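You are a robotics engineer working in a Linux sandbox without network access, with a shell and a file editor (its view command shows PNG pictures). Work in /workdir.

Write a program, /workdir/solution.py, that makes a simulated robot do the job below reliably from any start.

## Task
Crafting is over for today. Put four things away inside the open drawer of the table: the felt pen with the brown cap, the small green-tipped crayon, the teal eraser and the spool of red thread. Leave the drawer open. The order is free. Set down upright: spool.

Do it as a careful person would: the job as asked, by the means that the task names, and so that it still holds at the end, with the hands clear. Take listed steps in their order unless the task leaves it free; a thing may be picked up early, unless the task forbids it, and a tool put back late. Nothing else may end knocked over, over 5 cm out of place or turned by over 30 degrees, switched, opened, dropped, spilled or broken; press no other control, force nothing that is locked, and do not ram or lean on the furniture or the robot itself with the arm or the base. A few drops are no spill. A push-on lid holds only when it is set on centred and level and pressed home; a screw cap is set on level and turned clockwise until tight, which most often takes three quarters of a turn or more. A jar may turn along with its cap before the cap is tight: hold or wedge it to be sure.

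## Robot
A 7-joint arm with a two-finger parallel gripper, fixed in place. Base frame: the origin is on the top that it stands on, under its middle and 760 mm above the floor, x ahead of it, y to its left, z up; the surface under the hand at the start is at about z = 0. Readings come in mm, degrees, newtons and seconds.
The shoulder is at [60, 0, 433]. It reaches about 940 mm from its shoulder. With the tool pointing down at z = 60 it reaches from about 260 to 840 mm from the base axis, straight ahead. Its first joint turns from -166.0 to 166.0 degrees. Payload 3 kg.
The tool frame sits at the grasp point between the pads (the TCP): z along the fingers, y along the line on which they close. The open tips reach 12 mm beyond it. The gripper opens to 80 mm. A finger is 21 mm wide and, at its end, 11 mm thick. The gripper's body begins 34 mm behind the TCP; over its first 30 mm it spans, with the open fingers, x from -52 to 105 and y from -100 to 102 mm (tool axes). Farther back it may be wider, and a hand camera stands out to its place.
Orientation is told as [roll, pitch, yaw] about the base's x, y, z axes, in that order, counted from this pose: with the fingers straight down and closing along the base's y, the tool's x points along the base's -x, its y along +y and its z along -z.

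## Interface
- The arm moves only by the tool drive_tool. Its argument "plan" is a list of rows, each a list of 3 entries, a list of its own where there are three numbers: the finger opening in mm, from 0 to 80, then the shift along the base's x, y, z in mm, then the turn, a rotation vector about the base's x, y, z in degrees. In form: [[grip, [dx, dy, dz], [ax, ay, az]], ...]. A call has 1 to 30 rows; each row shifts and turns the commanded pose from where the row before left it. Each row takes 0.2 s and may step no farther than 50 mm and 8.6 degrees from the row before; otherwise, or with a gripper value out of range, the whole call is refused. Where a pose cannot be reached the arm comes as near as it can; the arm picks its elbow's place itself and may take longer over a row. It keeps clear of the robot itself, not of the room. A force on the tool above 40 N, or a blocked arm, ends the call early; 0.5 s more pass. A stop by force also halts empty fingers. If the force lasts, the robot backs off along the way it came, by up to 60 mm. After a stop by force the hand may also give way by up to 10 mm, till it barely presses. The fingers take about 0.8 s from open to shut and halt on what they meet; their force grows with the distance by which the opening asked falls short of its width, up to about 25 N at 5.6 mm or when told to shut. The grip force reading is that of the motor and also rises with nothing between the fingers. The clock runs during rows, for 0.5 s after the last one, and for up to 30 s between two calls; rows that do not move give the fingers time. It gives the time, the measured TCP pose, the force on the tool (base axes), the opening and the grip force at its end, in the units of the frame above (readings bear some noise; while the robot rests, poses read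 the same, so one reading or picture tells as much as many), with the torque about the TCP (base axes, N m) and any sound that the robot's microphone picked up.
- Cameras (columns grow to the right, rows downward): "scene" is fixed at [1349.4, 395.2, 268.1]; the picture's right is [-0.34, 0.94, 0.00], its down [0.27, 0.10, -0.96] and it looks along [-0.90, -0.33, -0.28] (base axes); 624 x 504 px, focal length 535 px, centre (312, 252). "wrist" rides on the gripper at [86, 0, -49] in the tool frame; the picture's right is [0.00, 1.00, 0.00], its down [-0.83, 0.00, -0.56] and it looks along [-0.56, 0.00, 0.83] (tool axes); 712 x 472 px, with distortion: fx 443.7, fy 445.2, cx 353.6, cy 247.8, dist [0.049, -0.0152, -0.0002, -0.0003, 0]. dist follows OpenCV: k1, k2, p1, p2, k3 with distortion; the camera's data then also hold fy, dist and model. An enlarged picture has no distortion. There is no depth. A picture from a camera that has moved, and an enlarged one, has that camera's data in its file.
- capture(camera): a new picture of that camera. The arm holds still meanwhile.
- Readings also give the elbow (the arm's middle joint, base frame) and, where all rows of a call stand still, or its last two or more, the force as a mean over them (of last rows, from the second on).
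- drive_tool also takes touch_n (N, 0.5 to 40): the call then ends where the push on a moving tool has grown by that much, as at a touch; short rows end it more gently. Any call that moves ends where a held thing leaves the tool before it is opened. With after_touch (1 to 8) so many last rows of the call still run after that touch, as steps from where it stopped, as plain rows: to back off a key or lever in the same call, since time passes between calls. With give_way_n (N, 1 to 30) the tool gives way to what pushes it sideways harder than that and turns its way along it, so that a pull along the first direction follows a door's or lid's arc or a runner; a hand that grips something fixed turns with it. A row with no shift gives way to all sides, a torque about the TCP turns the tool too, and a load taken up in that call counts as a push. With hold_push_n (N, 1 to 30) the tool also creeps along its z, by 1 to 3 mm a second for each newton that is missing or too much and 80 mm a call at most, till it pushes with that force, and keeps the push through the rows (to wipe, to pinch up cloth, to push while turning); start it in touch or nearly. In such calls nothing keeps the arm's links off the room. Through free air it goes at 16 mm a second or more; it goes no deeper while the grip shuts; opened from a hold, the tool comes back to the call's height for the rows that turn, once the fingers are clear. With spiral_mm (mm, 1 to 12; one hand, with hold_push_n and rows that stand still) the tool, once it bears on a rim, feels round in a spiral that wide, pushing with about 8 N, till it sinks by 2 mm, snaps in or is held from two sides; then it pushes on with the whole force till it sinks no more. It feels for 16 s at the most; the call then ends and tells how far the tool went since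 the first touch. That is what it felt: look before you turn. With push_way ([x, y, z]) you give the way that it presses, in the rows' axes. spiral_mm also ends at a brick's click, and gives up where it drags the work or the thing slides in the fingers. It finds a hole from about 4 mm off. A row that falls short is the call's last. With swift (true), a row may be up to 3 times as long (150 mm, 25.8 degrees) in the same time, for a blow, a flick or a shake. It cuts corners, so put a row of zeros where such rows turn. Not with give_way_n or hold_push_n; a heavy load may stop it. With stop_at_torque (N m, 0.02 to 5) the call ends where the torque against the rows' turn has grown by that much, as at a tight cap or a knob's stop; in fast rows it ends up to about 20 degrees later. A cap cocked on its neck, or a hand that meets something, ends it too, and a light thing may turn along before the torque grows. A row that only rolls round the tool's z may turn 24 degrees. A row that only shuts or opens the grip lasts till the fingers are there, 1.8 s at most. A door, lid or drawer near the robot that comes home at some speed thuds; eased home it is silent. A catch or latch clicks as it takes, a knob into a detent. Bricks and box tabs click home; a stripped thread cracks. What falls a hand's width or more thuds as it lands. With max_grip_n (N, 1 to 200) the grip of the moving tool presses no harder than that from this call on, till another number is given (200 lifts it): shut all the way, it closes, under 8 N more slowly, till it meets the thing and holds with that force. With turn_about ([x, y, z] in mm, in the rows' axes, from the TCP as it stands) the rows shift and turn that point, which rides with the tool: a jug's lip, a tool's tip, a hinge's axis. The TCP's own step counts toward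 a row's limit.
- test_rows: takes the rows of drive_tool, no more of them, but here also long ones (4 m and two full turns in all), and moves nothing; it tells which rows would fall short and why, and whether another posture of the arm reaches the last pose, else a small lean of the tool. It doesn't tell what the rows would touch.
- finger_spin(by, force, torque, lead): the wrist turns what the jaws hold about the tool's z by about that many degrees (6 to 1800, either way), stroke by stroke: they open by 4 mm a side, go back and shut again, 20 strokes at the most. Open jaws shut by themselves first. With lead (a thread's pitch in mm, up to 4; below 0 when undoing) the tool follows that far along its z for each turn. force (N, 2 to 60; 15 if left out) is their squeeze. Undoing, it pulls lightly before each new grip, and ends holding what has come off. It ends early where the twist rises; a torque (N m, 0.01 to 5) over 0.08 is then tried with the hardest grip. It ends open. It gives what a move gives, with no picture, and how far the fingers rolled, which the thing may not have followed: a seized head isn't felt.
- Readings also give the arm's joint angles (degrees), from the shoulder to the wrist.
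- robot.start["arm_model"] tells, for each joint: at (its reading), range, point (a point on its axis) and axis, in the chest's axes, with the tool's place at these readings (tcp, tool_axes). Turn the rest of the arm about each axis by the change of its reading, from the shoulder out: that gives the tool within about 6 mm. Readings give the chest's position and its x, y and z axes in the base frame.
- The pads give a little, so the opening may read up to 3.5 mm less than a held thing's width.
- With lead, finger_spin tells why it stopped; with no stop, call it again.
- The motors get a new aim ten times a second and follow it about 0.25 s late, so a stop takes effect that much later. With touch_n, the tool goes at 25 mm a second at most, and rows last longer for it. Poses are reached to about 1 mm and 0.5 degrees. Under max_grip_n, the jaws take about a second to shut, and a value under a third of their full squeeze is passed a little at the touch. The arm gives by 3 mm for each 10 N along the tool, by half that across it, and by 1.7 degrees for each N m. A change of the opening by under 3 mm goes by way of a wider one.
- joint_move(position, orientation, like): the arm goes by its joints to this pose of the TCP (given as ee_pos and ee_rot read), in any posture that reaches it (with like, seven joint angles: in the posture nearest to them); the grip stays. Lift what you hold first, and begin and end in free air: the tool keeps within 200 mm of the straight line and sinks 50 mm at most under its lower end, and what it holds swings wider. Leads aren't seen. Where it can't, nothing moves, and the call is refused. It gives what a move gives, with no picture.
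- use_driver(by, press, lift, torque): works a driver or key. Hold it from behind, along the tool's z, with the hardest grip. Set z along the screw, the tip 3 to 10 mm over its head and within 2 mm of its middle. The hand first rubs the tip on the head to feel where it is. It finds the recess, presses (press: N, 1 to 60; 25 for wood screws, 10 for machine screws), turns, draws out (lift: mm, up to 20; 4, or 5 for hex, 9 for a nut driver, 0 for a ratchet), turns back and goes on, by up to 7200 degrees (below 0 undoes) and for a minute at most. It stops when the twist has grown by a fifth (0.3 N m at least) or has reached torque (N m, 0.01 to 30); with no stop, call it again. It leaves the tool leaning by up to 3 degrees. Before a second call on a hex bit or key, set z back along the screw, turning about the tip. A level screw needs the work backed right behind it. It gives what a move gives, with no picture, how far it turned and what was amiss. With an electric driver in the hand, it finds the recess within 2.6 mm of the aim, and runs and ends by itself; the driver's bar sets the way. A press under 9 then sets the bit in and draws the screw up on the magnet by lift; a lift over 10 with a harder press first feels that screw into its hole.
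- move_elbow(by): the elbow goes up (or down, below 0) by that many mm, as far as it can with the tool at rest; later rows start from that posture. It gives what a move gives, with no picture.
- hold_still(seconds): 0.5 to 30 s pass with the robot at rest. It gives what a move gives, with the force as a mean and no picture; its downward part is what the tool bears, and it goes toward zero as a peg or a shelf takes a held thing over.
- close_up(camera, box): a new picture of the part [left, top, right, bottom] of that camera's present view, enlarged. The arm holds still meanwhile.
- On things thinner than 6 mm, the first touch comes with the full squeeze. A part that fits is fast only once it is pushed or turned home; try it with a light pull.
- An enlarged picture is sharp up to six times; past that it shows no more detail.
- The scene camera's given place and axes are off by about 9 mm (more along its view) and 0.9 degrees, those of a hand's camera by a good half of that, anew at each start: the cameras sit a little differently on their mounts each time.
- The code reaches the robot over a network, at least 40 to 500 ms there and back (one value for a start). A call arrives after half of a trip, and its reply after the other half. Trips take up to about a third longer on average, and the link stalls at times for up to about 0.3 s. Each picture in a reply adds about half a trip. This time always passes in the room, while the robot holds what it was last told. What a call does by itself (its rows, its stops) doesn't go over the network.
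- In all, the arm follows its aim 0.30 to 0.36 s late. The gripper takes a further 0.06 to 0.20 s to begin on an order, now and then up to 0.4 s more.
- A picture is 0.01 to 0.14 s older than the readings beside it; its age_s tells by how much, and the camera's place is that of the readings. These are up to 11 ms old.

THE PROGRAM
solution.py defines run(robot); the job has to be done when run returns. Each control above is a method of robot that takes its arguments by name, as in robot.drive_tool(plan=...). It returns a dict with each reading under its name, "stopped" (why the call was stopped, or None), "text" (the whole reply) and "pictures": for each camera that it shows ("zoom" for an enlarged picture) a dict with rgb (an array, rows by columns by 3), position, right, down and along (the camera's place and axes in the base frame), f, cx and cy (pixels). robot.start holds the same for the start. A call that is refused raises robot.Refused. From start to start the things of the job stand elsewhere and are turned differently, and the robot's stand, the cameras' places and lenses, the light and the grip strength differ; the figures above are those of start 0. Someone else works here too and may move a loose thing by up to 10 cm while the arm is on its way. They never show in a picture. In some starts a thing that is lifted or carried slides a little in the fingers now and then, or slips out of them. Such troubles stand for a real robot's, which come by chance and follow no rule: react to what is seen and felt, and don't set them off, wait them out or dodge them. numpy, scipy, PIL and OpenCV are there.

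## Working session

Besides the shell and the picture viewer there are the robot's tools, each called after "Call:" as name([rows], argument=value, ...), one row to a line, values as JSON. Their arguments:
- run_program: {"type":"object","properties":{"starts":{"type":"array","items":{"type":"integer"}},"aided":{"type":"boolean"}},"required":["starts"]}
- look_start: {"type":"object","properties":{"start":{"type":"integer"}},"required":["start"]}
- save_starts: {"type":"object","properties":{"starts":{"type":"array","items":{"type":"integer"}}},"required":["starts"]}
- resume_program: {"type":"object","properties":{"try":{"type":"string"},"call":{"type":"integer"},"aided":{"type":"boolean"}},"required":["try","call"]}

Start 0 reads:
clock: 0.0
ee_pos: [498.4, 3.9, 299.0]
ee_rot: [0.0, 0.0, 0.0]
contact_force: [-0.8, 0.1, -0.6]
ft_torque: [-0.01, 0.0, -0.02]
gripper_width: 80.3
grasp_force: 0.1
joint angles: [4.6, -6.3, -4.1, 147.9, -0.7, 38.3, 1.1]
elbow: [106.6, -0.1, 755.1]
chest position: [0.0, 0.1, 433.0]
chest axes: [[1.0, -0.0004, 0.0], [0.0004, 1.0, 0.0], [0.0, 0.0, 1.0]]
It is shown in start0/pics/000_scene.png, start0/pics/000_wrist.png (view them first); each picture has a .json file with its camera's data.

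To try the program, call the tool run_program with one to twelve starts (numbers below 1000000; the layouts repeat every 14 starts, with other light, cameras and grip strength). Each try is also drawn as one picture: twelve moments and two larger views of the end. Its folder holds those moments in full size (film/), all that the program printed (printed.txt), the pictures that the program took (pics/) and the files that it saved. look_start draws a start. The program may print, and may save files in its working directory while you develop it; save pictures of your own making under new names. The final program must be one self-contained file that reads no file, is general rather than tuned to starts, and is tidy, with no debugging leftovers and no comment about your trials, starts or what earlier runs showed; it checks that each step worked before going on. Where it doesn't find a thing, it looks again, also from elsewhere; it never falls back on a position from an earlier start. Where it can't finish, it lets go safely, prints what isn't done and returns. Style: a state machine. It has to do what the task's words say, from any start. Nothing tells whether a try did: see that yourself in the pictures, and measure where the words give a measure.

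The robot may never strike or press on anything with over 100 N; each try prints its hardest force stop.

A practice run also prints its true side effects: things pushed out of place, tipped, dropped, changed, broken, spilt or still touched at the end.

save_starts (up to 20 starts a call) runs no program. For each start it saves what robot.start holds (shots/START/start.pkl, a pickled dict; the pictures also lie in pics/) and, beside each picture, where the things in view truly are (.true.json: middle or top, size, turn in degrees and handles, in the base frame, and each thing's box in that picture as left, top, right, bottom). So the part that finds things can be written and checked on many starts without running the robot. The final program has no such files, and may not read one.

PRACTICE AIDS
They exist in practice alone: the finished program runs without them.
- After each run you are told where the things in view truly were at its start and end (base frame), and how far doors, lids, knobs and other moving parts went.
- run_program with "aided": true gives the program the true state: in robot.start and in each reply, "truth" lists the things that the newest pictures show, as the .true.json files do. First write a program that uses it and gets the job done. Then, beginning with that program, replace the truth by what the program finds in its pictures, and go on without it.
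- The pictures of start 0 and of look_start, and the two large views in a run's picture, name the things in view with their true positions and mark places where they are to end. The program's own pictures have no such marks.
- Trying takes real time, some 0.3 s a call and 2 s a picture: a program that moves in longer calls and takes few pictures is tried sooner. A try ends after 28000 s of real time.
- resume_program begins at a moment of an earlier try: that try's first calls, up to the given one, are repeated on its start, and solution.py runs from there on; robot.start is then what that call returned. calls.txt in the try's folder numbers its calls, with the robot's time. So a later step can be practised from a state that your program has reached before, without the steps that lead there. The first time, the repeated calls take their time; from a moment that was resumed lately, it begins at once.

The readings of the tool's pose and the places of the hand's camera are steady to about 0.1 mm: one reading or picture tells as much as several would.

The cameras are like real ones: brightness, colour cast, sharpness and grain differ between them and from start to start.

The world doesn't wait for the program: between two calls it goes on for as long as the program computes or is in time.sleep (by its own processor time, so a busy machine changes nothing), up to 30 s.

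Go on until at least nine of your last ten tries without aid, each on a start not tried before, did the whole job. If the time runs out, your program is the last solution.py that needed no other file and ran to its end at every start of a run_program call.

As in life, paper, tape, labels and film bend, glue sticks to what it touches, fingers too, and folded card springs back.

```bash
cd /workdir; ls -laR . | head -50; cat start0/pics/*.json; nproc; free -g; python3 -c "import cv2, numpy, scipy; print(cv2.__version__, numpy.__version__, scipy.__version__)"; pip list 2>/dev/null
```

```text
.:
total 16
drwxr-xr-x  4 agent agent 4096 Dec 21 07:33 .
drwxr-xr-x 22 root  root  4096 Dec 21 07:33 ..
drwxr-xr-x  2 agent agent 4096 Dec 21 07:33 pics
drwxr-xr-x  3 agent agent 4096 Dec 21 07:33 start0

./pics:
total 8
drwxr-xr-x 2 agent agent 4096 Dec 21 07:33 .
drwxr-xr-x 4 agent agent 4096 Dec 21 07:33 ..

./start0:
total 12
drwxr-xr-x 3 agent agent 4096 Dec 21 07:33 .
drwxr-xr-x 4 agent agent 4096 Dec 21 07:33 ..
drwxr-xr-x 2 agent agent 4096 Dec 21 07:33 pics

./start0/pics:
total 800
drwxr-xr-x 2 agent agent   4096 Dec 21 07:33 .
drwxr-xr-x 3 agent agent   4096 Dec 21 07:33 ..
-rw-r--r-- 1 agent agent    193 Jan  1  1970 000_scene.json
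-rw-r--r-- 1 agent agent 403920 Jan  1  1970 000_scene.png
-rw-r--r-- 1 agent agent    268 Jan  1  1970 000_wrist.json
-rw-r--r-- 1 agent agent 395948 Jan  1  1970 000_wrist.png
{"position": [1349.4, 395.2, 268.1], "right": [-0.3412, 0.94, 0.0], "down": [0.2661, 0.0966, -0.9591], "along": [-0.9016, -0.3272, -0.283], "f": 534.7, "cx": 312.0, "cy": 252.0, "age_s": 0.048}{"position": [411.6, 4.6, 348.7], "right": [-0.0007, 1.0, -0.0005], "down": [0.8272, 0.0008, 0.5618], "along": [0.5618, -0.0, -0.8272], "f": 443.7, "cx": 353.6, "cy": 247.8, "fy": 445.2, "dist": [0.049, -0.0152, -0.0002, -0.0003, 0], "model": "radial", "age_s": 0.033}2
               total        used        free      shared  buff/cache   available
Mem:               3           0           3           0           0           3
Swap:              0           0           0
4.12.0 2.3.5 1.16.1
```

View /workdir/start0/pics/000_scene.png

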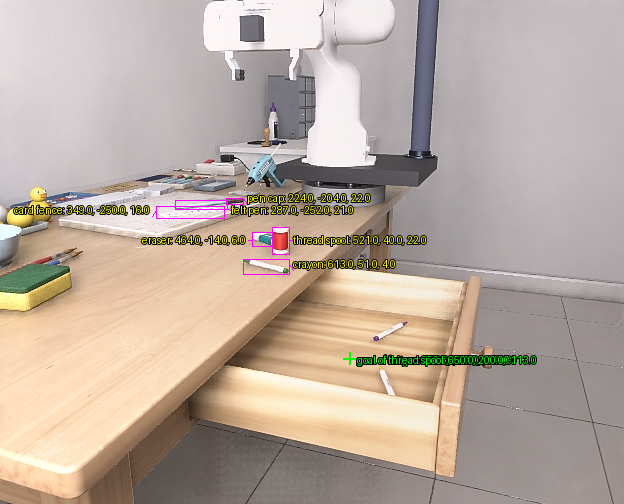

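View /workdir/start0/pics/000_wrist.png

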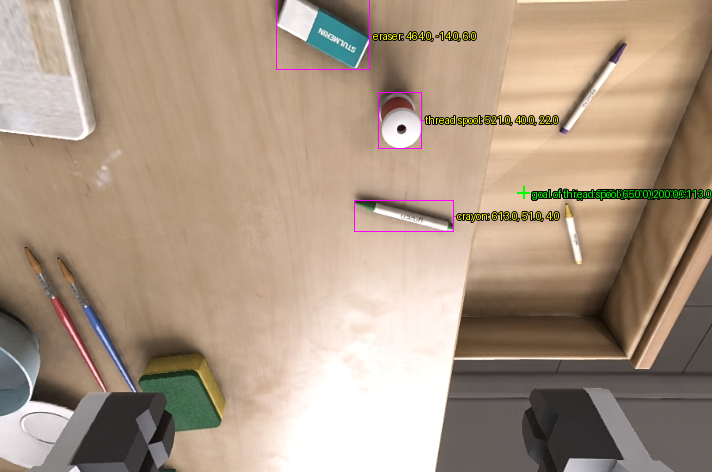

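Call:
save_starts(starts=[0,1,2,3,4,5,6,7,8,9,10,11,12,13])

```text
shots/0: start.pkl, pics/000_scene.true.json, pics/000_wrist.true.json
shots/1: start.pkl, pics/000_scene.true.json, pics/000_wrist.true.json
shots/2: start.pkl, pics/000_scene.true.json, pics/000_wrist.true.json
shots/3: start.pkl, pics/000_scene.true.json, pics/000_wrist.true.json
shots/4: start.pkl, pics/000_scene.true.json, pics/000_wrist.true.json
shots/5: start.pkl, pics/000_scene.true.json, pics/000_wrist.true.json
shots/6: start.pkl, pics/000_scene.true.json, pics/000_wrist.true.json
shots/7: start.pkl, pics/000_scene.true.json, pics/000_wrist.true.json
shots/8: start.pkl, pics/000_scene.true.json, pics/000_wrist.true.json
shots/9: start.pkl, pics/000_scene.true.json, pics/000_wrist.true.json
shots/10: start.pkl, pics/000_scene.true.json, pics/000_wrist.true.json
shots/11: start.pkl, pics/000_scene.true.json, pics/000_wrist.true.json
shots/12: start.pkl, pics/000_scene.true.json, pics/000_wrist.true.json
shots/13: start.pkl, pics/000_scene.true.json, pics/000_wrist.true.json
```

Call:
look_start(start=1)

```text
clock: 0.0
ee_pos: [140.7, 519.5, 316.8]
ee_rot: [0.0, 0.0, 0.0]
contact_force: [-0.6, -0.5, 0.5]
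ft_torque: [-0.03, -0.03, 0.01]
gripper_width: 80.0
grasp_force: 0.0
joint angles: [81.0, 5.1, 0.1, 130.5, 0.0, 44.4, 81.2]
elbow: [78.6, 110.6, 738.0]
chest position: [0.1, -0.1, 433.1]
chest axes: [[1.0, 0.0002, 0.0], [-0.0002, 1.0, 0.0], [0.0, 0.0, 1.0]]
pictures: runs/002_start1/pics/000_scene.png, runs/002_start1/pics/000_wrist.png
```

```bash
cd /workdir; ls -R shots/0 runs; for s in 0 1 2; do echo; echo == $s; cat shots/$s/pics/*.true.json; done; python3 -c "
import pickle
d=pickle.load(open('shots/0/start.pkl','rb'))
for k,v in d.items():
    if k=='pictures':
        for c,p in v.items(): print(c,{a:(b if a!='rgb' else b.shape) for a,b in p.items()})
    else: print(k,v)
"
```

```text
runs:
002_start1

runs/002_start1:
pics

runs/002_start1/pics:
000_scene.json
000_scene.png
000_wrist.json
000_wrist.png

shots/0:
pics
start.pkl

shots/0/pics:
000_scene.json
000_scene.png
000_scene.true.json
000_wrist.json
000_wrist.png
000_wrist.true.json

== 0
{"time_s": 0.0, "things": [{"name": "felt pen", "centre": [287.0, -252.0, 21.0], "size": [9.0, 9.0, 143.0], "yaw": -127.0, "tilt": 91, "foot_top_z": [16.0, 26.0], "box": [175, 200, 227, 209]}, {"name": "table left drawer", "top": [650.0, 200.0, -113.0], "size": [380.0, 280.0], "yaw": 180.0}, {"name": "crayon", "centre": [613.0, 51.0, 4.0], "size": [92.0, 8.0, 8.0], "yaw": -107.0, "tilt": 0, "foot_top_z": [0.0, 8.0], "box": [243, 259, 289, 274]}, {"name": "eraser", "centre": [464.0, -14.0, 6.0], "size": [62.0, 22.0, 12.0], "yaw": -117.0, "tilt": 0, "foot_top_z": [0.0, 12.0], "box": [252, 232, 273, 246]}, {"name": "thread spool", "centre": [521.0, 40.0, 22.0], "size": [28.0, 28.0, 43.0], "yaw": 30.0, "tilt": 0, "foot_top_z": [0.0, 43.0], "box": [272, 227, 289, 254]}, {"name": "card fence", "centre": [349.0, -250.0, 16.0],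 "size": [136.0, 60.0, 1.0], "yaw": 144.0, "tilt": 0, "foot_top_z": [16.0, 17.0], "box": [156, 206, 224, 218]}, {"name": "pen cap", "centre": [224.0, -204.0, 22.0], "size": [11.0, 11.0, 42.0], "yaw": -127.0, "tilt": 90, "foot_top_z": [16.0, 27.0], "box": [226, 198, 243, 204]}]}{"time_s": 0.0, "things": [{"name": "felt pen", "centre": [287.0, -252.0, 21.0], "size": [9.0, 9.0, 143.0], "yaw": -127.0, "tilt": 91, "foot_top_z": [16.0, 26.0]}, {"name": "table left drawer", "top": [650.0, 200.0, -113.0], "size": [380.0, 280.0], "yaw": 180.0}, {"name": "crayon", "centre": [613.0, 51.0, 4.0], "size": [92.0, 8.0, 8.0], "yaw": -107.0, "tilt": 0, "foot_top_z": [0.0, 8.0], "box": [354, 200, 453, 231]}, {"name": "eraser", "centre": [464.0, -14.0, 6.0], "size": [62.0, 22.0, 12.0], "yaw": -117.0, "tilt": 0, "foot_top_z": [0.0, 12.0], "box": [276, -2, 369, 69]}, {"name": "thread spool", "centre": [521.0, 40.0, 22.0], "size": [28.0, 28.0, 43.0], "yaw": 30.0, "tilt": 0, "foot_top_z": [0.0, 43.0], "box": [378, 92, 421, 148]}, {"name": "card fence", "centre": [349.0, -250.0, 16.0], "size": [136.0, 60.0, 1.0], "yaw": 144.0, "tilt": 0, "foot_top_z": [16.0, 17.0]}, {"name": "pen cap", "centre": [224.0, -204.0, 22.0], "size": [11.0, 11.0, 42.0], "yaw": -127.0, "tilt": 90, "foot_top_z": [16.0, 27.0]}]}
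== 1
{"time_s": 0.0, "things": [{"name": "felt pen", "centre": [345.0, -10.0, 21.0], "size": [9.0, 9.0, 143.0], "yaw": -82.0, "tilt": 91, "foot_top_z": [16.0, 26.0], "box": [239, 224, 293, 230]}, {"name": "table left drawer", "top": [283.0, 566.0, -113.0], "size": [380.0, 280.0], "yaw": -135.0}, {"name": "crayon", "centre": [220.0, 332.0, 4.0], "size": [92.0, 8.0, 8.0], "yaw": -18.0, "tilt": 0, "foot_top_z": [0.0, 8.0], "box": [311, 276, 358, 283]}, {"name": "eraser", "centre": [411.0, 354.0, 6.0], "size": [62.0, 22.0, 12.0], "yaw": -58.0, "tilt": 0, "foot_top_z": [0.0, 12.0], "box": [220, 277, 246, 294]}, {"name": "thread spool", "centre": [454.0, 488.0, 22.0], "size": [28.0, 28.0, 43.0], "yaw": 70.0, "tilt": 0, "foot_top_z": [0.0, 43.0], "box": [193, 289, 211, 319]}, {"name": "crayon", "centre": [172.0, 518.0, -109.0], "size": [92.0, 8.0, 8.0], "yaw": -158.0, "tilt": 0, "foot_top_z": [-113.0, -105.0], "box": [346, 371, 395, 385]}, {"name": "left table drawer", "centre": [273.0, 575.0, -90.0], "handles": [[142.0, 706.0, -77.0]], "moves": "slides", "axis": [-0.71, 0.71, 0.0], "now": 310.0, "shut_open": [0.0, 310.0], "box": [146, 305, 471, 504]}]}{"time_s": 0.0, "things": [{"name": "felt pen", "centre": [345.0, -10.0, 21.0], "size": [9.0, 9.0, 143.0], "yaw": -82.0, "tilt": 91, "foot_top_z": [16.0, 26.0]}, {"name": "table left drawer", "top": [283.0, 566.0, -113.0], "size": [380.0, 280.0], "yaw": -135.0}, {"name": "crayon", "centre": [220.0, 332.0, 4.0], "size": [92.0, 8.0, 8.0], "yaw": -18.0, "tilt": 0, "foot_top_z": [0.0, 8.0], "box": [129, 120, 145, 215]}, {"name": "eraser", "centre": [411.0, 354.0, 6.0], "size": [62.0, 22.0, 12.0], "yaw": -58.0, "tilt": 0, "foot_top_z": [0.0, 12.0], "box": [173, 310, 230, 349]}, {"name": "thread spool", "centre": [454.0, 488.0, 22.0],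 "size": [28.0, 28.0, 43.0], "yaw": 70.0, "tilt": 0, "foot_top_z": [0.0, 43.0], "box": [308, 345, 335, 390]}, {"name": "crayon", "centre": [172.0, 518.0, -109.0], "size": [92.0, 8.0, 8.0], "yaw": -158.0, "tilt": 0, "foot_top_z": [-113.0, -105.0], "box": [331, 38, 369, 127]}, {"name": "left table drawer", "centre": [273.0, 575.0, -90.0], "handles": [[142.0, 706.0, -77.0]], "moves": "slides", "axis": [-0.71, 0.71, 0.0], "now": 310.0, "shut_open": [0.0, 310.0], "box": [177, -5, 652, 349]}]}
== 2
{"time_s": 0.0, "things": [{"name": "felt pen", "centre": [25.0, -380.0, 21.0], "size": [9.0, 9.0, 143.0], "yaw": -172.0, "tilt": 91, "foot_top_z": [16.0, 26.0], "box": [48, 219, 100, 247]}, {"name": "table left drawer", "top": [601.0, -318.0, -113.0], "size": [380.0, 280.0], "yaw": 135.0}, {"name": "crayon", "centre": [301.0, -414.0, 4.0], "size": [92.0, 8.0, 8.0], "yaw": -56.0, "tilt": 0, "foot_top_z": [0.0, 8.0], "box": [185, 268, 195, 297]}, {"name": "eraser", "centre": [332.0, -302.0, 6.0], "size": [62.0, 22.0, 12.0], "yaw": 179.0, "tilt": 0, "foot_top_z": [0.0, 12.0], "box": [229, 252, 267, 270]}, {"name": "thread spool", "centre": [374.0, -366.0, 22.0], "size": [28.0, 28.0, 43.0], "yaw": 115.0, "tilt": 0, "foot_top_z": [0.0, 43.0], "box": [237, 255, 257, 287]}, {"name": "crayon", "centre": [554.0, -208.0, -109.0], "size": [92.0, 8.0, 8.0], "yaw": 112.0, "tilt": 0, "foot_top_z": [-113.0, -105.0], "box": [388, 317, 394, 347]}, {"name": "left table drawer", "centre": [610.0, -309.0, -90.0], "handles": [[741.0, -178.0, -77.0]], "moves": "slides", "axis": [0.71, 0.71, 0.0], "now": 310.0, "shut_open": [0.0, 310.0], "box": [319, 259, 594, 469]}]}{"time_s": 0.0, "things": [{"name": "felt pen", "centre": [25.0, -380.0, 21.0], "size": [9.0, 9.0, 143.0], "yaw": -172.0, "tilt": 91, "foot_top_z":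 [16.0, 26.0]}, {"name": "table left drawer", "top": [601.0, -318.0, -113.0], "size": [380.0, 280.0], "yaw": 135.0}, {"name": "crayon", "centre": [301.0, -414.0, 4.0], "size": [92.0, 8.0, 8.0], "yaw": -56.0, "tilt": 0, "foot_top_z": [0.0, 8.0]}, {"name": "eraser", "centre": [332.0, -302.0, 6.0], "size": [62.0, 22.0, 12.0], "yaw": 179.0, "tilt": 0, "foot_top_z": [0.0, 12.0]}, {"name": "thread spool", "centre": [374.0, -366.0, 22.0], "size": [28.0, 28.0, 43.0], "yaw": 115.0, "tilt": 0, "foot_top_z": [0.0, 43.0]}, {"name": "crayon", "centre": [554.0, -208.0, -109.0], "size": [92.0, 8.0, 8.0], "yaw": 112.0, "tilt": 0, "foot_top_z": [-113.0, -105.0], "box": [223, 87, 308, 128]}, {"name": "left table drawer", "centre": [610.0, -309.0, -90.0], "handles": [[741.0, -178.0, -77.0]], "moves": "slides", "axis": [0.71, 0.71, 0.0], "now": 310.0, "shut_open": [0.0, 310.0], "box": [-26, -6, 438, 384]}]}stopped None
text clock: 0.0
ee_pos: [498.4, 3.9, 299.0]
ee_rot: [0.0, 0.0, 0.0]
contact_force: [-0.8, 0.1, -0.6]
ft_torque: [-0.01, 0.0, -0.02]
gripper_width: 80.3
grasp_force: 0.1
joint angles: [4.6, -6.3, -4.1, 147.9, -0.7, 38.3, 1.1]
elbow: [106.6, -0.1, 755.1]
chest position: [0.0, 0.1, 433.0]
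chest axes: [[1.0, -0.0004, 0.0], [0.0004, 1.0, 0.0], [0.0, 0.0, 1.0]]
clock 0.0
ee_pos [498.4, 3.9, 299.0]
ee_rot [0.0, 0.0, 0.0]
contact_force [-0.8, 0.1, -0.6]
ft_torque [-0.01, 0.0, -0.02]
gripper_width 80.3
grasp_force 0.1
joint angles [4.6, -6.3, -4.1, 147.9, -0.7, 38.3, 1.1]
elbow [106.6, -0.1, 755.1]
chest position [0.0, 0.1, 433.0]
chest axes [[1.0, -0.0004, 0.0], [0.0004, 1.0, 0.0], [0.0, 0.0, 1.0]]
scene {'position': array([1349.4,  395.2,  268.1]), 'right': array([-0.3412,  0.94  ,  0.    ]), 'down': array([ 0.2661,  0.0966, -0.9591]), 'along': array([-0.9016, -0.3272, -0.283 ]), 'f': 534.7, 'cx': 312.0, 'cy': 252.0, 'age_s': 0.048, 'rgb': (504, 624, 3)}
wrist {'position': array([411.6,   4.6, 348.7]), 'right': array([-7.e-04,  1.e+00, -5.e-04]), 'down': array([8.272e-01, 8.000e-04, 5.618e-01]), 'along': array([ 0.5618, -0.    , -0.8272]), 'f': 443.7, 'cx': 353.6, 'cy': 247.8, 'fy': 445.2, 'dist': array([ 0.049 , -0.0152, -0.0002, -0.0003,  0.    ]), 'model': 'radial', 'age_s': 0.033, 'rgb': (472, 712, 3)}
arm_model {'at': [4.59, -6.28, -4.12, 147.92, -0.72, 38.35, 1.09], 'range': [[-164.0, 164.0], [-99.0, 99.0], [-164.0, 164.0], [6.0, 174.0], [-164.0, 164.0], [-33.0, 179.0], [-209.0, 119.0]], 'point': [[60.0, 0.0, 0.0], [60.0, 0.0, 0.0], [25.6, -2.8, 314.1], [107.6, -2.1, 323.1], [410.5, 2.5, 73.2], [410.5, 2.5, 73.2], [498.5, 4.1, -33.8]], 'axis': [[0.0, 0.0, 1.0], [-0.0801, 0.9968, 0.0], [-0.109, -0.0088, 0.994], [-0.0087, 0.9999, 0.0079], [0.6203, 0.0116, -0.7843], [-0.0186, 0.9998, 0.0], [0.0, 0.0, -1.0]], 'slides': [False, False, False, False, False, False, False], 'tcp': [498.5, 4.1, -133.8], 'tool_axes': [[-1.0, 0.0004, 0.0], [0.0004, 1.0, 0.0], [0.0, 0.0, -1.0]]}
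```

View /workdir/runs/002_start1/pics/000_scene.png

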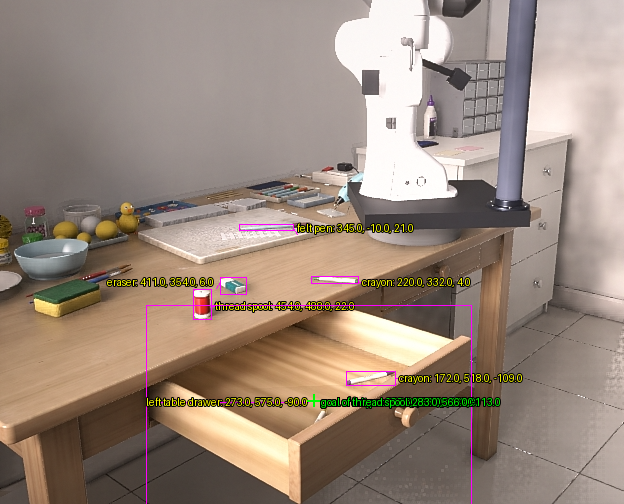

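View /workdir/runs/002_start1/pics/000_wrist.png

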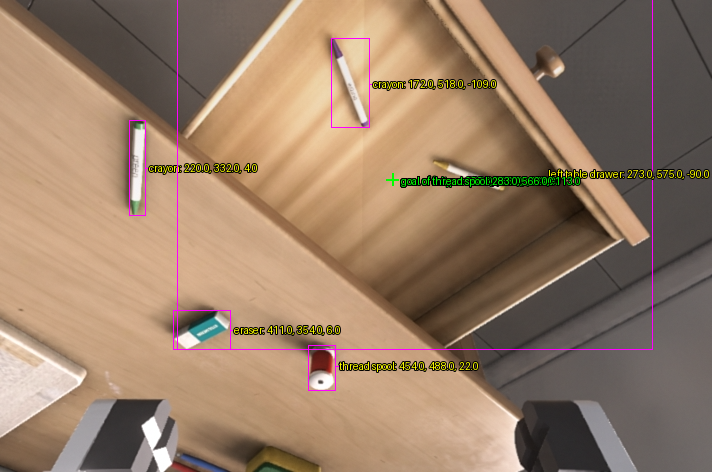

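```bash
cd /workdir; mkdir -p viz; cat > /tmp/m.py <<'E'
import pickle, json, numpy as np, cv2
ims=[]
for s in range(14):
    d=pickle.load(open(f'shots/{s}/start.pkl','rb'))
    a=d['pictures']['scene']['rgb']; b=d['pictures']['wrist']['rgb']
    im=np.zeros((504,624+712,3),np.uint8); im[:a.shape[0],:a.shape[1]]=a; im[:b.shape[0],624:624+b.shape[1]]=b
    cv2.putText(im,str(s),(5,30),0,1,(255,0,0),2)
    ims.append(im)
    t=json.load(open(f'shots/{s}/pics/000_scene.true.json'))
    print(s,d['ee_pos'],d['ee_rot'],d['joint angles'],'scene',d['pictures']['scene']['position'],d['pictures']['scene']['along'],d['pictures']['scene']['f'], a.shape,b.shape, d['pictures']['wrist']['f'],d['pictures']['wrist']['dist'])
    for x in t['things']:
        print('    ',x['name'],x.get('centre',x.get('top')),x.get('size'),x.get('yaw'),x.get('tilt'),x.get('foot_top_z'),x.get('now'),x.get('handles'))
for k in range(0,14,3):
    cv2.imwrite(f'viz/all{k//3}.png',np.vstack(ims[k:k+3])[:,:,::-1])
E
python3 /tmp/m.py
```

```text
0 [498.4, 3.9, 299.0] [0.0, 0.0, 0.0] [4.6, -6.3, -4.1, 147.9, -0.7, 38.3, 1.1] scene [1349.4  395.2  268.1] [-0.9016 -0.3272 -0.283 ] 534.7 (504, 624, 3) (472, 712, 3) 443.7 [ 0.049  -0.0152 -0.0002 -0.0003  0.    ]
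     felt pen [287.0, -252.0, 21.0] [9.0, 9.0, 143.0] -127.0 91 [16.0, 26.0] None None
     table left drawer [650.0, 200.0, -113.0] [380.0, 280.0] 180.0 None None None None
     crayon [613.0, 51.0, 4.0] [92.0, 8.0, 8.0] -107.0 0 [0.0, 8.0] None None
     eraser [464.0, -14.0, 6.0] [62.0, 22.0, 12.0] -117.0 0 [0.0, 12.0] None None
     thread spool [521.0, 40.0, 22.0] [28.0, 28.0, 43.0] 30.0 0 [0.0, 43.0] None None
     card fence [349.0, -250.0, 16.0] [136.0, 60.0, 1.0] 144.0 0 [16.0, 17.0] None None
     pen cap [224.0, -204.0, 22.0] [11.0, 11.0, 42.0] -127.0 90 [16.0, 27.0] None None
1 [140.7, 519.5, 316.8] [0.0, 0.0, 0.0] [81.0, 5.1, 0.1, 130.5, 0.0, 44.4, 81.2] scene [ 330.9 1594.9  440.5] [-0.0418 -0.9598 -0.2776] 692.4 (504, 624, 3) (472, 712, 3) 443.7 [ 0.049  -0.0152 -0.0002 -0.0003  0.    ]
     felt pen [345.0, -10.0, 21.0] [9.0, 9.0, 143.0] -82.0 91 [16.0, 26.0] None None
     table left drawer [283.0, 566.0, -113.0] [380.0, 280.0] -135.0 None None None None
     crayon [220.0, 332.0, 4.0] [92.0, 8.0, 8.0] -18.0 0 [0.0, 8.0] None None
     eraser [411.0, 354.0, 6.0] [62.0, 22.0, 12.0] -58.0 0 [0.0, 12.0] None None
     thread spool [454.0, 488.0, 22.0] [28.0, 28.0, 43.0] 70.0 0 [0.0, 43.0] None None
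     crayon [172.0, 518.0, -109.0] [92.0, 8.0, 8.0] -158.0 0 [-113.0, -105.0] None None
     left table drawer [273.0, 575.0, -90.0] None None None None 310.0 [[142.0, 706.0, -77.0]]
2 [513.9, -123.6, 286.7] [0.0, 0.0, 0.0] [-15.1, 0.2, -0.1, 142.4, 0.0, 37.4, -15.2] scene [  867.4 -1073.1   420.7] [-0.4518  0.8051 -0.3843] 624.7 (504, 624, 3) (472, 712, 3) 443.7 [ 0.049  -0.0152 -0.0002 -0.0003  0.    ]
     felt pen [25.0, -380.0, 21.0] [9.0, 9.0, 143.0] -172.0 91 [16.0, 26.0] None None
     table left drawer [601.0, -318.0, -113.0] [380.0, 280.0] 135.0 None None None None
     crayon [301.0, -414.0, 4.0] [92.0, 8.0, 8.0] -56.0 0 [0.0, 8.0] None None
     eraser [332.0, -302.0, 6.0] [62.0, 22.0, 12.0] 179.0 0 [0.0, 12.0] None None
     thread spool [374.0, -366.0, 22.0] [28.0, 28.0, 43.0] 115.0 0 [0.0, 43.0] None None
     crayon [554.0, -208.0, -109.0] [92.0, 8.0, 8.0] 112.0 0 [-113.0, -105.0] None None
     left table drawer [610.0, -309.0, -90.0] None None None None 310.0 [[741.0, -178.0, -77.0]]
3 [308.8, -361.7, 290.0] [0.0, 0.0, 0.0] [-55.1, -5.0, -0.4, 148.2, -0.1, 36.8, -55.5] scene [1203.2   73.7  413.3] [-0.8577 -0.3817 -0.3445] 692.4 (504, 624, 3) (472, 712, 3) 443.7 [ 0.049  -0.0152 -0.0002 -0.0003  0.    ]
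     felt pen [25.0, -380.0, 21.0] [9.0, 9.0, 143.0] -172.0 91 [16.0, 26.0] None None
     table left drawer [601.0, -318.0, -113.0] [380.0, 280.0] 135.0 None None None None
     crayon [447.0, -508.0, 4.0] [92.0, 8.0, 8.0] 31.0 0 [0.0, 8.0] None None
     eraser [305.0, -307.0, 6.0] [62.0, 22.0, 12.0] 86.0 0 [0.0, 12.0] None None
     thread spool [196.0, -255.0, 22.0] [28.0, 28.0, 43.0] 35.0 0 [0.0, 43.0] None None
     card fence [70.0, -424.0, 16.0] [136.0, 60.0, 1.0] 99.0 0 [16.0, 17.0] None None
     pen cap [14.0, -303.0, 22.0] [11.0, 11.0, 42.0] -172.0 90 [16.0, 27.0] None None
     bamboo board [16.0, -456.0, 8.0] [380.0, 280.0, 16.0] 128.0 0 [0.0, 16.0] None None
4 [364.9, 346.8, 227.7] [0.0, 0.0, 0.0] [48.7, 7.3, -0.1, 144.9, 0.0, 27.8, 48.7] scene [-598.   599.3  474.8] [ 0.8818 -0.2807 -0.3791] 692.4 (504, 624, 3) (472, 712, 3) 443.7 [ 0.049  -0.0152 -0.0002 -0.0003  0.    ]
     felt pen [380.0, 25.0, 21.0] [9.0, 9.0, 143.0] -82.0 91 [16.0, 26.0] None None
     table left drawer [318.0, 601.0, -113.0] [380.0, 280.0] -135.0 None None None None
     crayon [341.0, 471.0, 4.0] [92.0, 8.0, 8.0] -80.0 0 [0.0, 8.0] None None
     eraser [504.0, 579.0, 6.0] [62.0, 22.0, 12.0] -60.0 0 [0.0, 12.0] None None
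     thread spool [342.0, 247.0, 22.0] [28.0, 28.0, 43.0] -136.0 0 [0.0, 43.0] None None
     card fence [424.0, 70.0, 16.0] [136.0, 60.0, 1.0] -171.0 0 [16.0, 17.0] None None
     pen cap [303.0, 14.0, 22.0] [11.0, 11.0, 42.0] -82.0 90 [16.0, 27.0] None None
     bamboo board [456.0, 16.0, 8.0] [380.0, 280.0, 16.0] -142.0 0 [0.0, 16.0] None None
     left table drawer [309.0, 610.0, -90.0] None None None None 310.0 [[178.0, 741.0, -77.0]]
     art brush [728.0, 357.0, 5.0] [225.0, 9.0, 10.0] -131.0 0 [0.0, 10.0] None None
     crayon [208.0, 554.0, -109.0] [92.0, 8.0, 8.0] -158.0 0 [-113.0, -105.0] None None
     art brush [740.0, 327.0, 5.0] [225.0, 9.0, 10.0] -134.0 0 [0.0, 10.0] None None
     sponge [728.0, 460.0, 16.0] None None None None None None
5 [411.0, 155.6, 232.8] [0.0, 0.0, 0.0] [20.6, -4.0, 3.4, 159.3, 0.6, 24.7, 23.5] scene [ 596.9 1245.4  350. ] [-0.3094 -0.8683 -0.3877] 511.7 (504, 624, 3) (472, 712, 3) 443.7 [ 0.049  -0.0152 -0.0002 -0.0003  0.    ]
     felt pen [380.0, 25.0, 21.0] [9.0, 9.0, 143.0] -82.0 91 [16.0, 26.0] None None
     table left drawer [318.0, 601.0, -113.0] [380.0, 280.0] -135.0 None None None None
     crayon [371.0, 246.0, 4.0] [92.0, 8.0, 8.0] 33.0 0 [0.0, 8.0] None None
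     eraser [441.0, 433.0, 6.0] [62.0, 22.0, 12.0] 104.0 0 [0.0, 12.0] None None
     thread spool [445.0, 567.0, 22.0] [28.0, 28.0, 43.0] -172.0 0 [0.0, 43.0] None None
     card fence [424.0, 70.0, 16.0] [136.0, 60.0, 1.0] -171.0 0 [16.0, 17.0] None None
     bamboo board [456.0, 16.0, 8.0] [380.0, 280.0, 16.0] -142.0 0 [0.0, 16.0] None None
     pen cap [303.0, 14.0, 22.0] [11.0, 11.0, 42.0] -82.0 90 [16.0, 27.0] None None
     foam crumb [667.0, -33.0, 3.0] [15.0, 10.0, 6.0] -70.0 0 [0.0, 6.0] None None
     long foam slab [590.0, -138.0, 11.0] [200.0, 88.0, 22.0] -141.0 0 [0.0, 22.0] None None
     foam egg [754.0, 45.0, 27.0] [46.0, 46.0, 55.0] 155.0 90 [-2.0, 56.0] None None
     craft chick [719.0, -32.0, 38.0] [49.0, 53.0, 75.0] -149.0 0 [0.0, 75.0] None None
     art brush [740.0, 327.0, 5.0] [225.0, 9.0, 10.0] -134.0 0 [0.0, 10.0] None None
     art brush [728.0, 357.0, 5.0] [225.0, 9.0, 10.0] -131.0 0 [0.0, 10.0] None None
     foam ball [793.0, 93.0, 20.0] [32.0, 32.0, 32.0] -135.0 0 [4.0, 36.0] None None
6 [391.6, 210.7, 232.5] [0.0, 0.0, 0.0] [29.8, -2.7, 2.7, 157.7, 0.3, 25.0, 32.2] scene [ 458.7 1225.2  510.2] [-0.1905 -0.8722 -0.4506] 659.5 (504, 624, 3) (472, 712, 3) 443.7 [ 0.049  -0.0152 -0.0002 -0.0003  0.    ]
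     felt pen [380.0, 25.0, 21.0] [9.0, 9.0, 143.0] -82.0 91 [16.0, 26.0] None None
     table left drawer [318.0, 601.0, -113.0] [380.0, 280.0] -135.0 None None None None
     crayon [240.0, 341.0, 4.0] [92.0, 8.0, 8.0] -32.0 0 [0.0, 8.0] None None
     eraser [366.0, 460.0, 6.0] [62.0, 22.0, 12.0] -135.0 0 [0.0, 12.0] None None
     thread spool [392.0, 366.0, 22.0] [28.0, 28.0, 43.0] -47.0 0 [0.0, 43.0] None None
     card fence [424.0, 70.0, 16.0] [136.0, 60.0, 1.0] -171.0 0 [16.0, 17.0] None None
     pen cap [303.0, 14.0, 22.0] [11.0, 11.0, 42.0] -82.0 90 [16.0, 27.0] None None
     bamboo board [456.0, 16.0, 8.0] [380.0, 280.0, 16.0] -142.0 0 [0.0, 16.0] None None
     art brush [728.0, 357.0, 5.0] [225.0, 9.0, 10.0] -131.0 0 [0.0, 10.0] None None
     art brush [740.0, 327.0, 5.0] [225.0, 9.0, 10.0] -134.0 0 [0.0, 10.0] None None
     foam crumb [667.0, -33.0, 3.0] [15.0, 10.0, 6.0] -70.0 0 [0.0, 6.0] None None
     foam egg [754.0, 45.0, 27.0] [46.0, 46.0, 55.0] 155.0 90 [-2.0, 56.0] None None
7 [146.3, 382.3, 249.4] [0.0, 0.0, 0.0] [74.3, -5.9, 3.0, 157.7, 0.7, 28.2, 76.7] scene [ 782.4 1288.3  267.1] [-0.3981 -0.8726 -0.2831] 535.4 (504, 624, 3) (472, 712, 3) 443.7 [ 0.049  -0.0152 -0.0002 -0.0003  0.    ]
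     felt pen [451.0, 96.0, 21.0] [9.0, 9.0, 143.0] -82.0 91 [16.0, 26.0] None None
     table left drawer [389.0, 672.0, -113.0] [380.0, 280.0] -135.0 None None None None
     crayon [341.0, 308.0, 4.0] [92.0, 8.0, 8.0] -159.0 0 [0.0, 8.0] None None
     eraser [648.0, 480.0, 6.0] [62.0, 22.0, 12.0] -146.0 0 [0.0, 12.0] None None
     thread spool [508.0, 402.0, 22.0] [28.0, 28.0, 43.0] 83.0 0 [0.0, 43.0] None None
     pen cap [374.0, 85.0, 22.0] [11.0, 11.0, 42.0] -82.0 90 [16.0, 27.0] None None
8 [529.7, 88.9, 303.9] [0.0, 0.0, 0.0] [10.6, -0.7, 0.1, 140.4, 0.0, 40.4, 10.7] scene [1414.5  -67.1  471.8] [-0.8789  0.1681 -0.4465] 620.1 (504, 624, 3) (472, 712, 3) 443.7 [ 0.049  -0.0152 -0.0002 -0.0003  0.    ]
     felt pen [337.0, -251.0, 21.0] [9.0, 9.0, 143.0] -127.0 91 [16.0, 26.0] None None
     table left drawer [700.0, 200.0, -113.0] [380.0, 280.0] 180.0 None None None None
     crayon [653.0, -79.0, 4.0] [92.0, 8.0, 8.0] -62.0 0 [0.0, 8.0] None None
     eraser [781.0, 7.0, 6.0] [62.0, 22.0, 12.0] 164.0 0 [0.0, 12.0] None None
     thread spool [690.0, 78.0, 22.0] [28.0, 28.0, 43.0] 43.0 0 [0.0, 43.0] None None
     crayon [588.0, 245.0, -109.0] [92.0, 8.0, 8.0] 157.0 0 [-113.0, -105.0] None None
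     left table drawer [700.0, 213.0, -90.0] None None None None 310.0 [[700.0, 398.0, -77.0]]
9 [157.4, 419.6, 309.0] [0.0, 0.0, 0.0] [73.6, -8.8, 3.3, 148.9, 0.8, 39.9, 76.3] scene [ 748.2 1266.7  412.2] [-0.3877 -0.8085 -0.4427] 502.1 (504, 624, 3) (472, 712, 3) 443.7 [ 0.049  -0.0152 -0.0002 -0.0003  0.    ]
     felt pen [451.0, 96.0, 21.0] [9.0, 9.0, 143.0] -82.0 91 [16.0, 26.0] None None
     table left drawer [389.0, 672.0, -113.0] [380.0, 280.0] -135.0 None None None None
     crayon [496.0, 554.0, 4.0] [92.0, 8.0, 8.0] -62.0 0 [0.0, 8.0] None None
     eraser [404.0, 531.0, 6.0] [62.0, 22.0, 12.0] -73.0 0 [0.0, 12.0] None None
     thread spool [398.0, 312.0, 22.0] [28.0, 28.0, 43.0] -38.0 0 [0.0, 43.0] None None
10 [481.2, 60.5, 272.1] [0.0, 0.0, 0.0] [4.9, -4.5, 3.4, 151.1, 0.5, 33.4, 7.9] scene [1719.2  457.6  443.2] [-0.8953 -0.2996 -0.3296] 692.4 (504, 624, 3) (472, 712, 3) 443.7 [ 0.049  -0.0152 -0.0002 -0.0003  0.    ]
     felt pen [337.0, -252.0, 21.0] [9.0, 9.0, 143.0] -127.0 91 [16.0, 26.0] None None
     table left drawer [700.0, 200.0, -113.0] [380.0, 280.0] 180.0 None None None None
     crayon [384.0, -111.0, 4.0] [92.0, 8.0, 8.0] 21.0 0 [0.0, 8.0] None None
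     eraser [500.0, -4.0, 6.0] [62.0, 22.0, 12.0] -158.0 0 [0.0, 12.0] None None
     thread spool [428.0, -10.0, 22.0] [28.0, 28.0, 43.0] 158.0 0 [0.0, 43.0] None None
     card fence [399.0, -250.0, 16.0] [136.0, 60.0, 1.0] 144.0 0 [16.0, 17.0] None None
     pen cap [274.0, -204.0, 22.0] [11.0, 11.0, 42.0] -127.0 90 [16.0, 27.0] None None
     crayon [589.0, 244.0, -109.0] [92.0, 8.0, 8.0] 157.0 0 [-113.0, -105.0] None None
     left table drawer [700.0, 213.0, -90.0] None None None None 310.0 [[700.0, 398.0, -77.0]]
11 [461.7, 149.2, 269.1] [0.0, 0.0, 0.0] [18.0, -3.6, 2.4, 150.7, 0.3, 32.9, 20.2] scene [1004.3 -607.3  341.4] [-0.6847  0.6807 -0.2606] 571.5 (504, 624, 3) (472, 712, 3) 443.7 [ 0.049  -0.0152 -0.0002 -0.0003  0.    ]
     felt pen [613.0, 251.0, 21.0] [9.0, 9.0, 143.0] 53.0 91 [16.0, 26.0] None None
     table left drawer [250.0, -200.0, -113.0] [380.0, 280.0] 0.0 None None None None
     crayon [552.0, 116.0, 4.0] [92.0, 8.0, 8.0] -3.0 0 [0.0, 8.0] None None
     eraser [334.0, 57.0, 6.0] [62.0, 22.0, 12.0] -40.0 0 [0.0, 12.0] None None
     thread spool [544.0, 71.0, 22.0] [28.0, 28.0, 43.0] 95.0 0 [0.0, 43.0] None None
     card fence [550.0, 250.0, 16.0] [136.0, 60.0, 1.0] -36.0 0 [16.0, 17.0] None None
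     bamboo board [566.0, 311.0, 8.0] [380.0, 280.0, 16.0] -7.0 0 [0.0, 16.0] None None
     pen cap [676.0, 204.0, 22.0] [11.0, 11.0, 42.0] 53.0 90 [16.0, 27.0] None None
     art brush [133.0, 262.0, 5.0] [225.0, 9.0, 10.0] 4.0 0 [0.0, 10.0] None None
     art brush [145.0, 292.0, 5.0] [225.0, 9.0, 10.0] 1.0 0 [0.0, 10.0] None None
     foam egg [335.0, 502.0, 27.0] [46.0, 46.0, 55.0] -70.0 90 [-2.0, 56.0] None None
12 [515.0, -106.1, 279.9] [0.0, 0.0, 0.0] [-13.0, 0.6, -0.1, 143.2, 0.0, 36.2, -13.1] scene [-66.9 807.5 391.5] [ 0.5423 -0.7839 -0.3023] 692.4 (504, 624, 3) (472, 712, 3) 443.7 [ 0.049  -0.0152 -0.0002 -0.0003  0.    ]
     felt pen [337.0, -252.0, 21.0] [9.0, 9.0, 143.0] -127.0 91 [16.0, 26.0] None None
     table left drawer [700.0, 200.0, -113.0] [380.0, 280.0] 180.0 None None None None
     crayon [681.0, 99.0, 4.0] [92.0, 8.0, 8.0] -173.0 0 [0.0, 8.0] None None
     eraser [505.0, 13.0, 6.0] [62.0, 22.0, 12.0] 128.0 0 [0.0, 12.0] None None
     thread spool [496.0, -101.0, 22.0] [28.0, 28.0, 43.0] -99.0 0 [0.0, 43.0] None None
     card fence [399.0, -250.0, 16.0] [136.0, 60.0, 1.0] 144.0 0 [16.0, 17.0] None None
     bamboo board [384.0, -312.0, 8.0] [380.0, 280.0, 16.0] 173.0 0 [0.0, 16.0] None None
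     pen cap [274.0, -204.0, 22.0] [11.0, 11.0, 42.0] -127.0 90 [16.0, 27.0] None None
     art brush [817.0, -262.0, 5.0] [225.0, 9.0, 10.0] -176.0 0 [0.0, 10.0] None None
     art brush [805.0, -292.0, 5.0] [225.0, 9.0, 10.0] -179.0 0 [0.0, 10.0] None None
13 [227.2, 428.7, 280.4] [0.0, 0.0, 0.0] [67.2, -0.5, 1.5, 144.5, 0.0, 36.0, 68.7] scene [822.  980.7 443.6] [-0.6236 -0.6434 -0.4441] 559.8 (504, 624, 3) (472, 712, 3) 443.7 [ 0.049  -0.0152 -0.0002 -0.0003  0.    ]
     felt pen [310.0, -46.0, 21.0] [9.0, 9.0, 143.0] -82.0 91 [16.0, 26.0] None None
     table left drawer [247.0, 530.0, -113.0] [380.0, 280.0] -135.0 None None None None
     crayon [301.0, 254.0, 4.0] [92.0, 8.0, 8.0] 41.0 0 [0.0, 8.0] None None
     eraser [441.0, 509.0, 6.0] [62.0, 22.0, 12.0] -51.0 0 [0.0, 12.0] None None
     thread spool [325.0, 414.0, 22.0] [28.0, 28.0, 43.0] -91.0 0 [0.0, 43.0] None None
     left table drawer [238.0, 540.0, -90.0] None None None None 310.0 [[107.0, 671.0, -77.0]]
     crayon [137.0, 483.0, -109.0] [92.0, 8.0, 8.0] -158.0 0 [-113.0, -105.0] None None
     crayon [237.0, 622.0, -109.0] [92.0, 8.0, 8.0] -111.0 0 [-113.0, -105.0] None None
```

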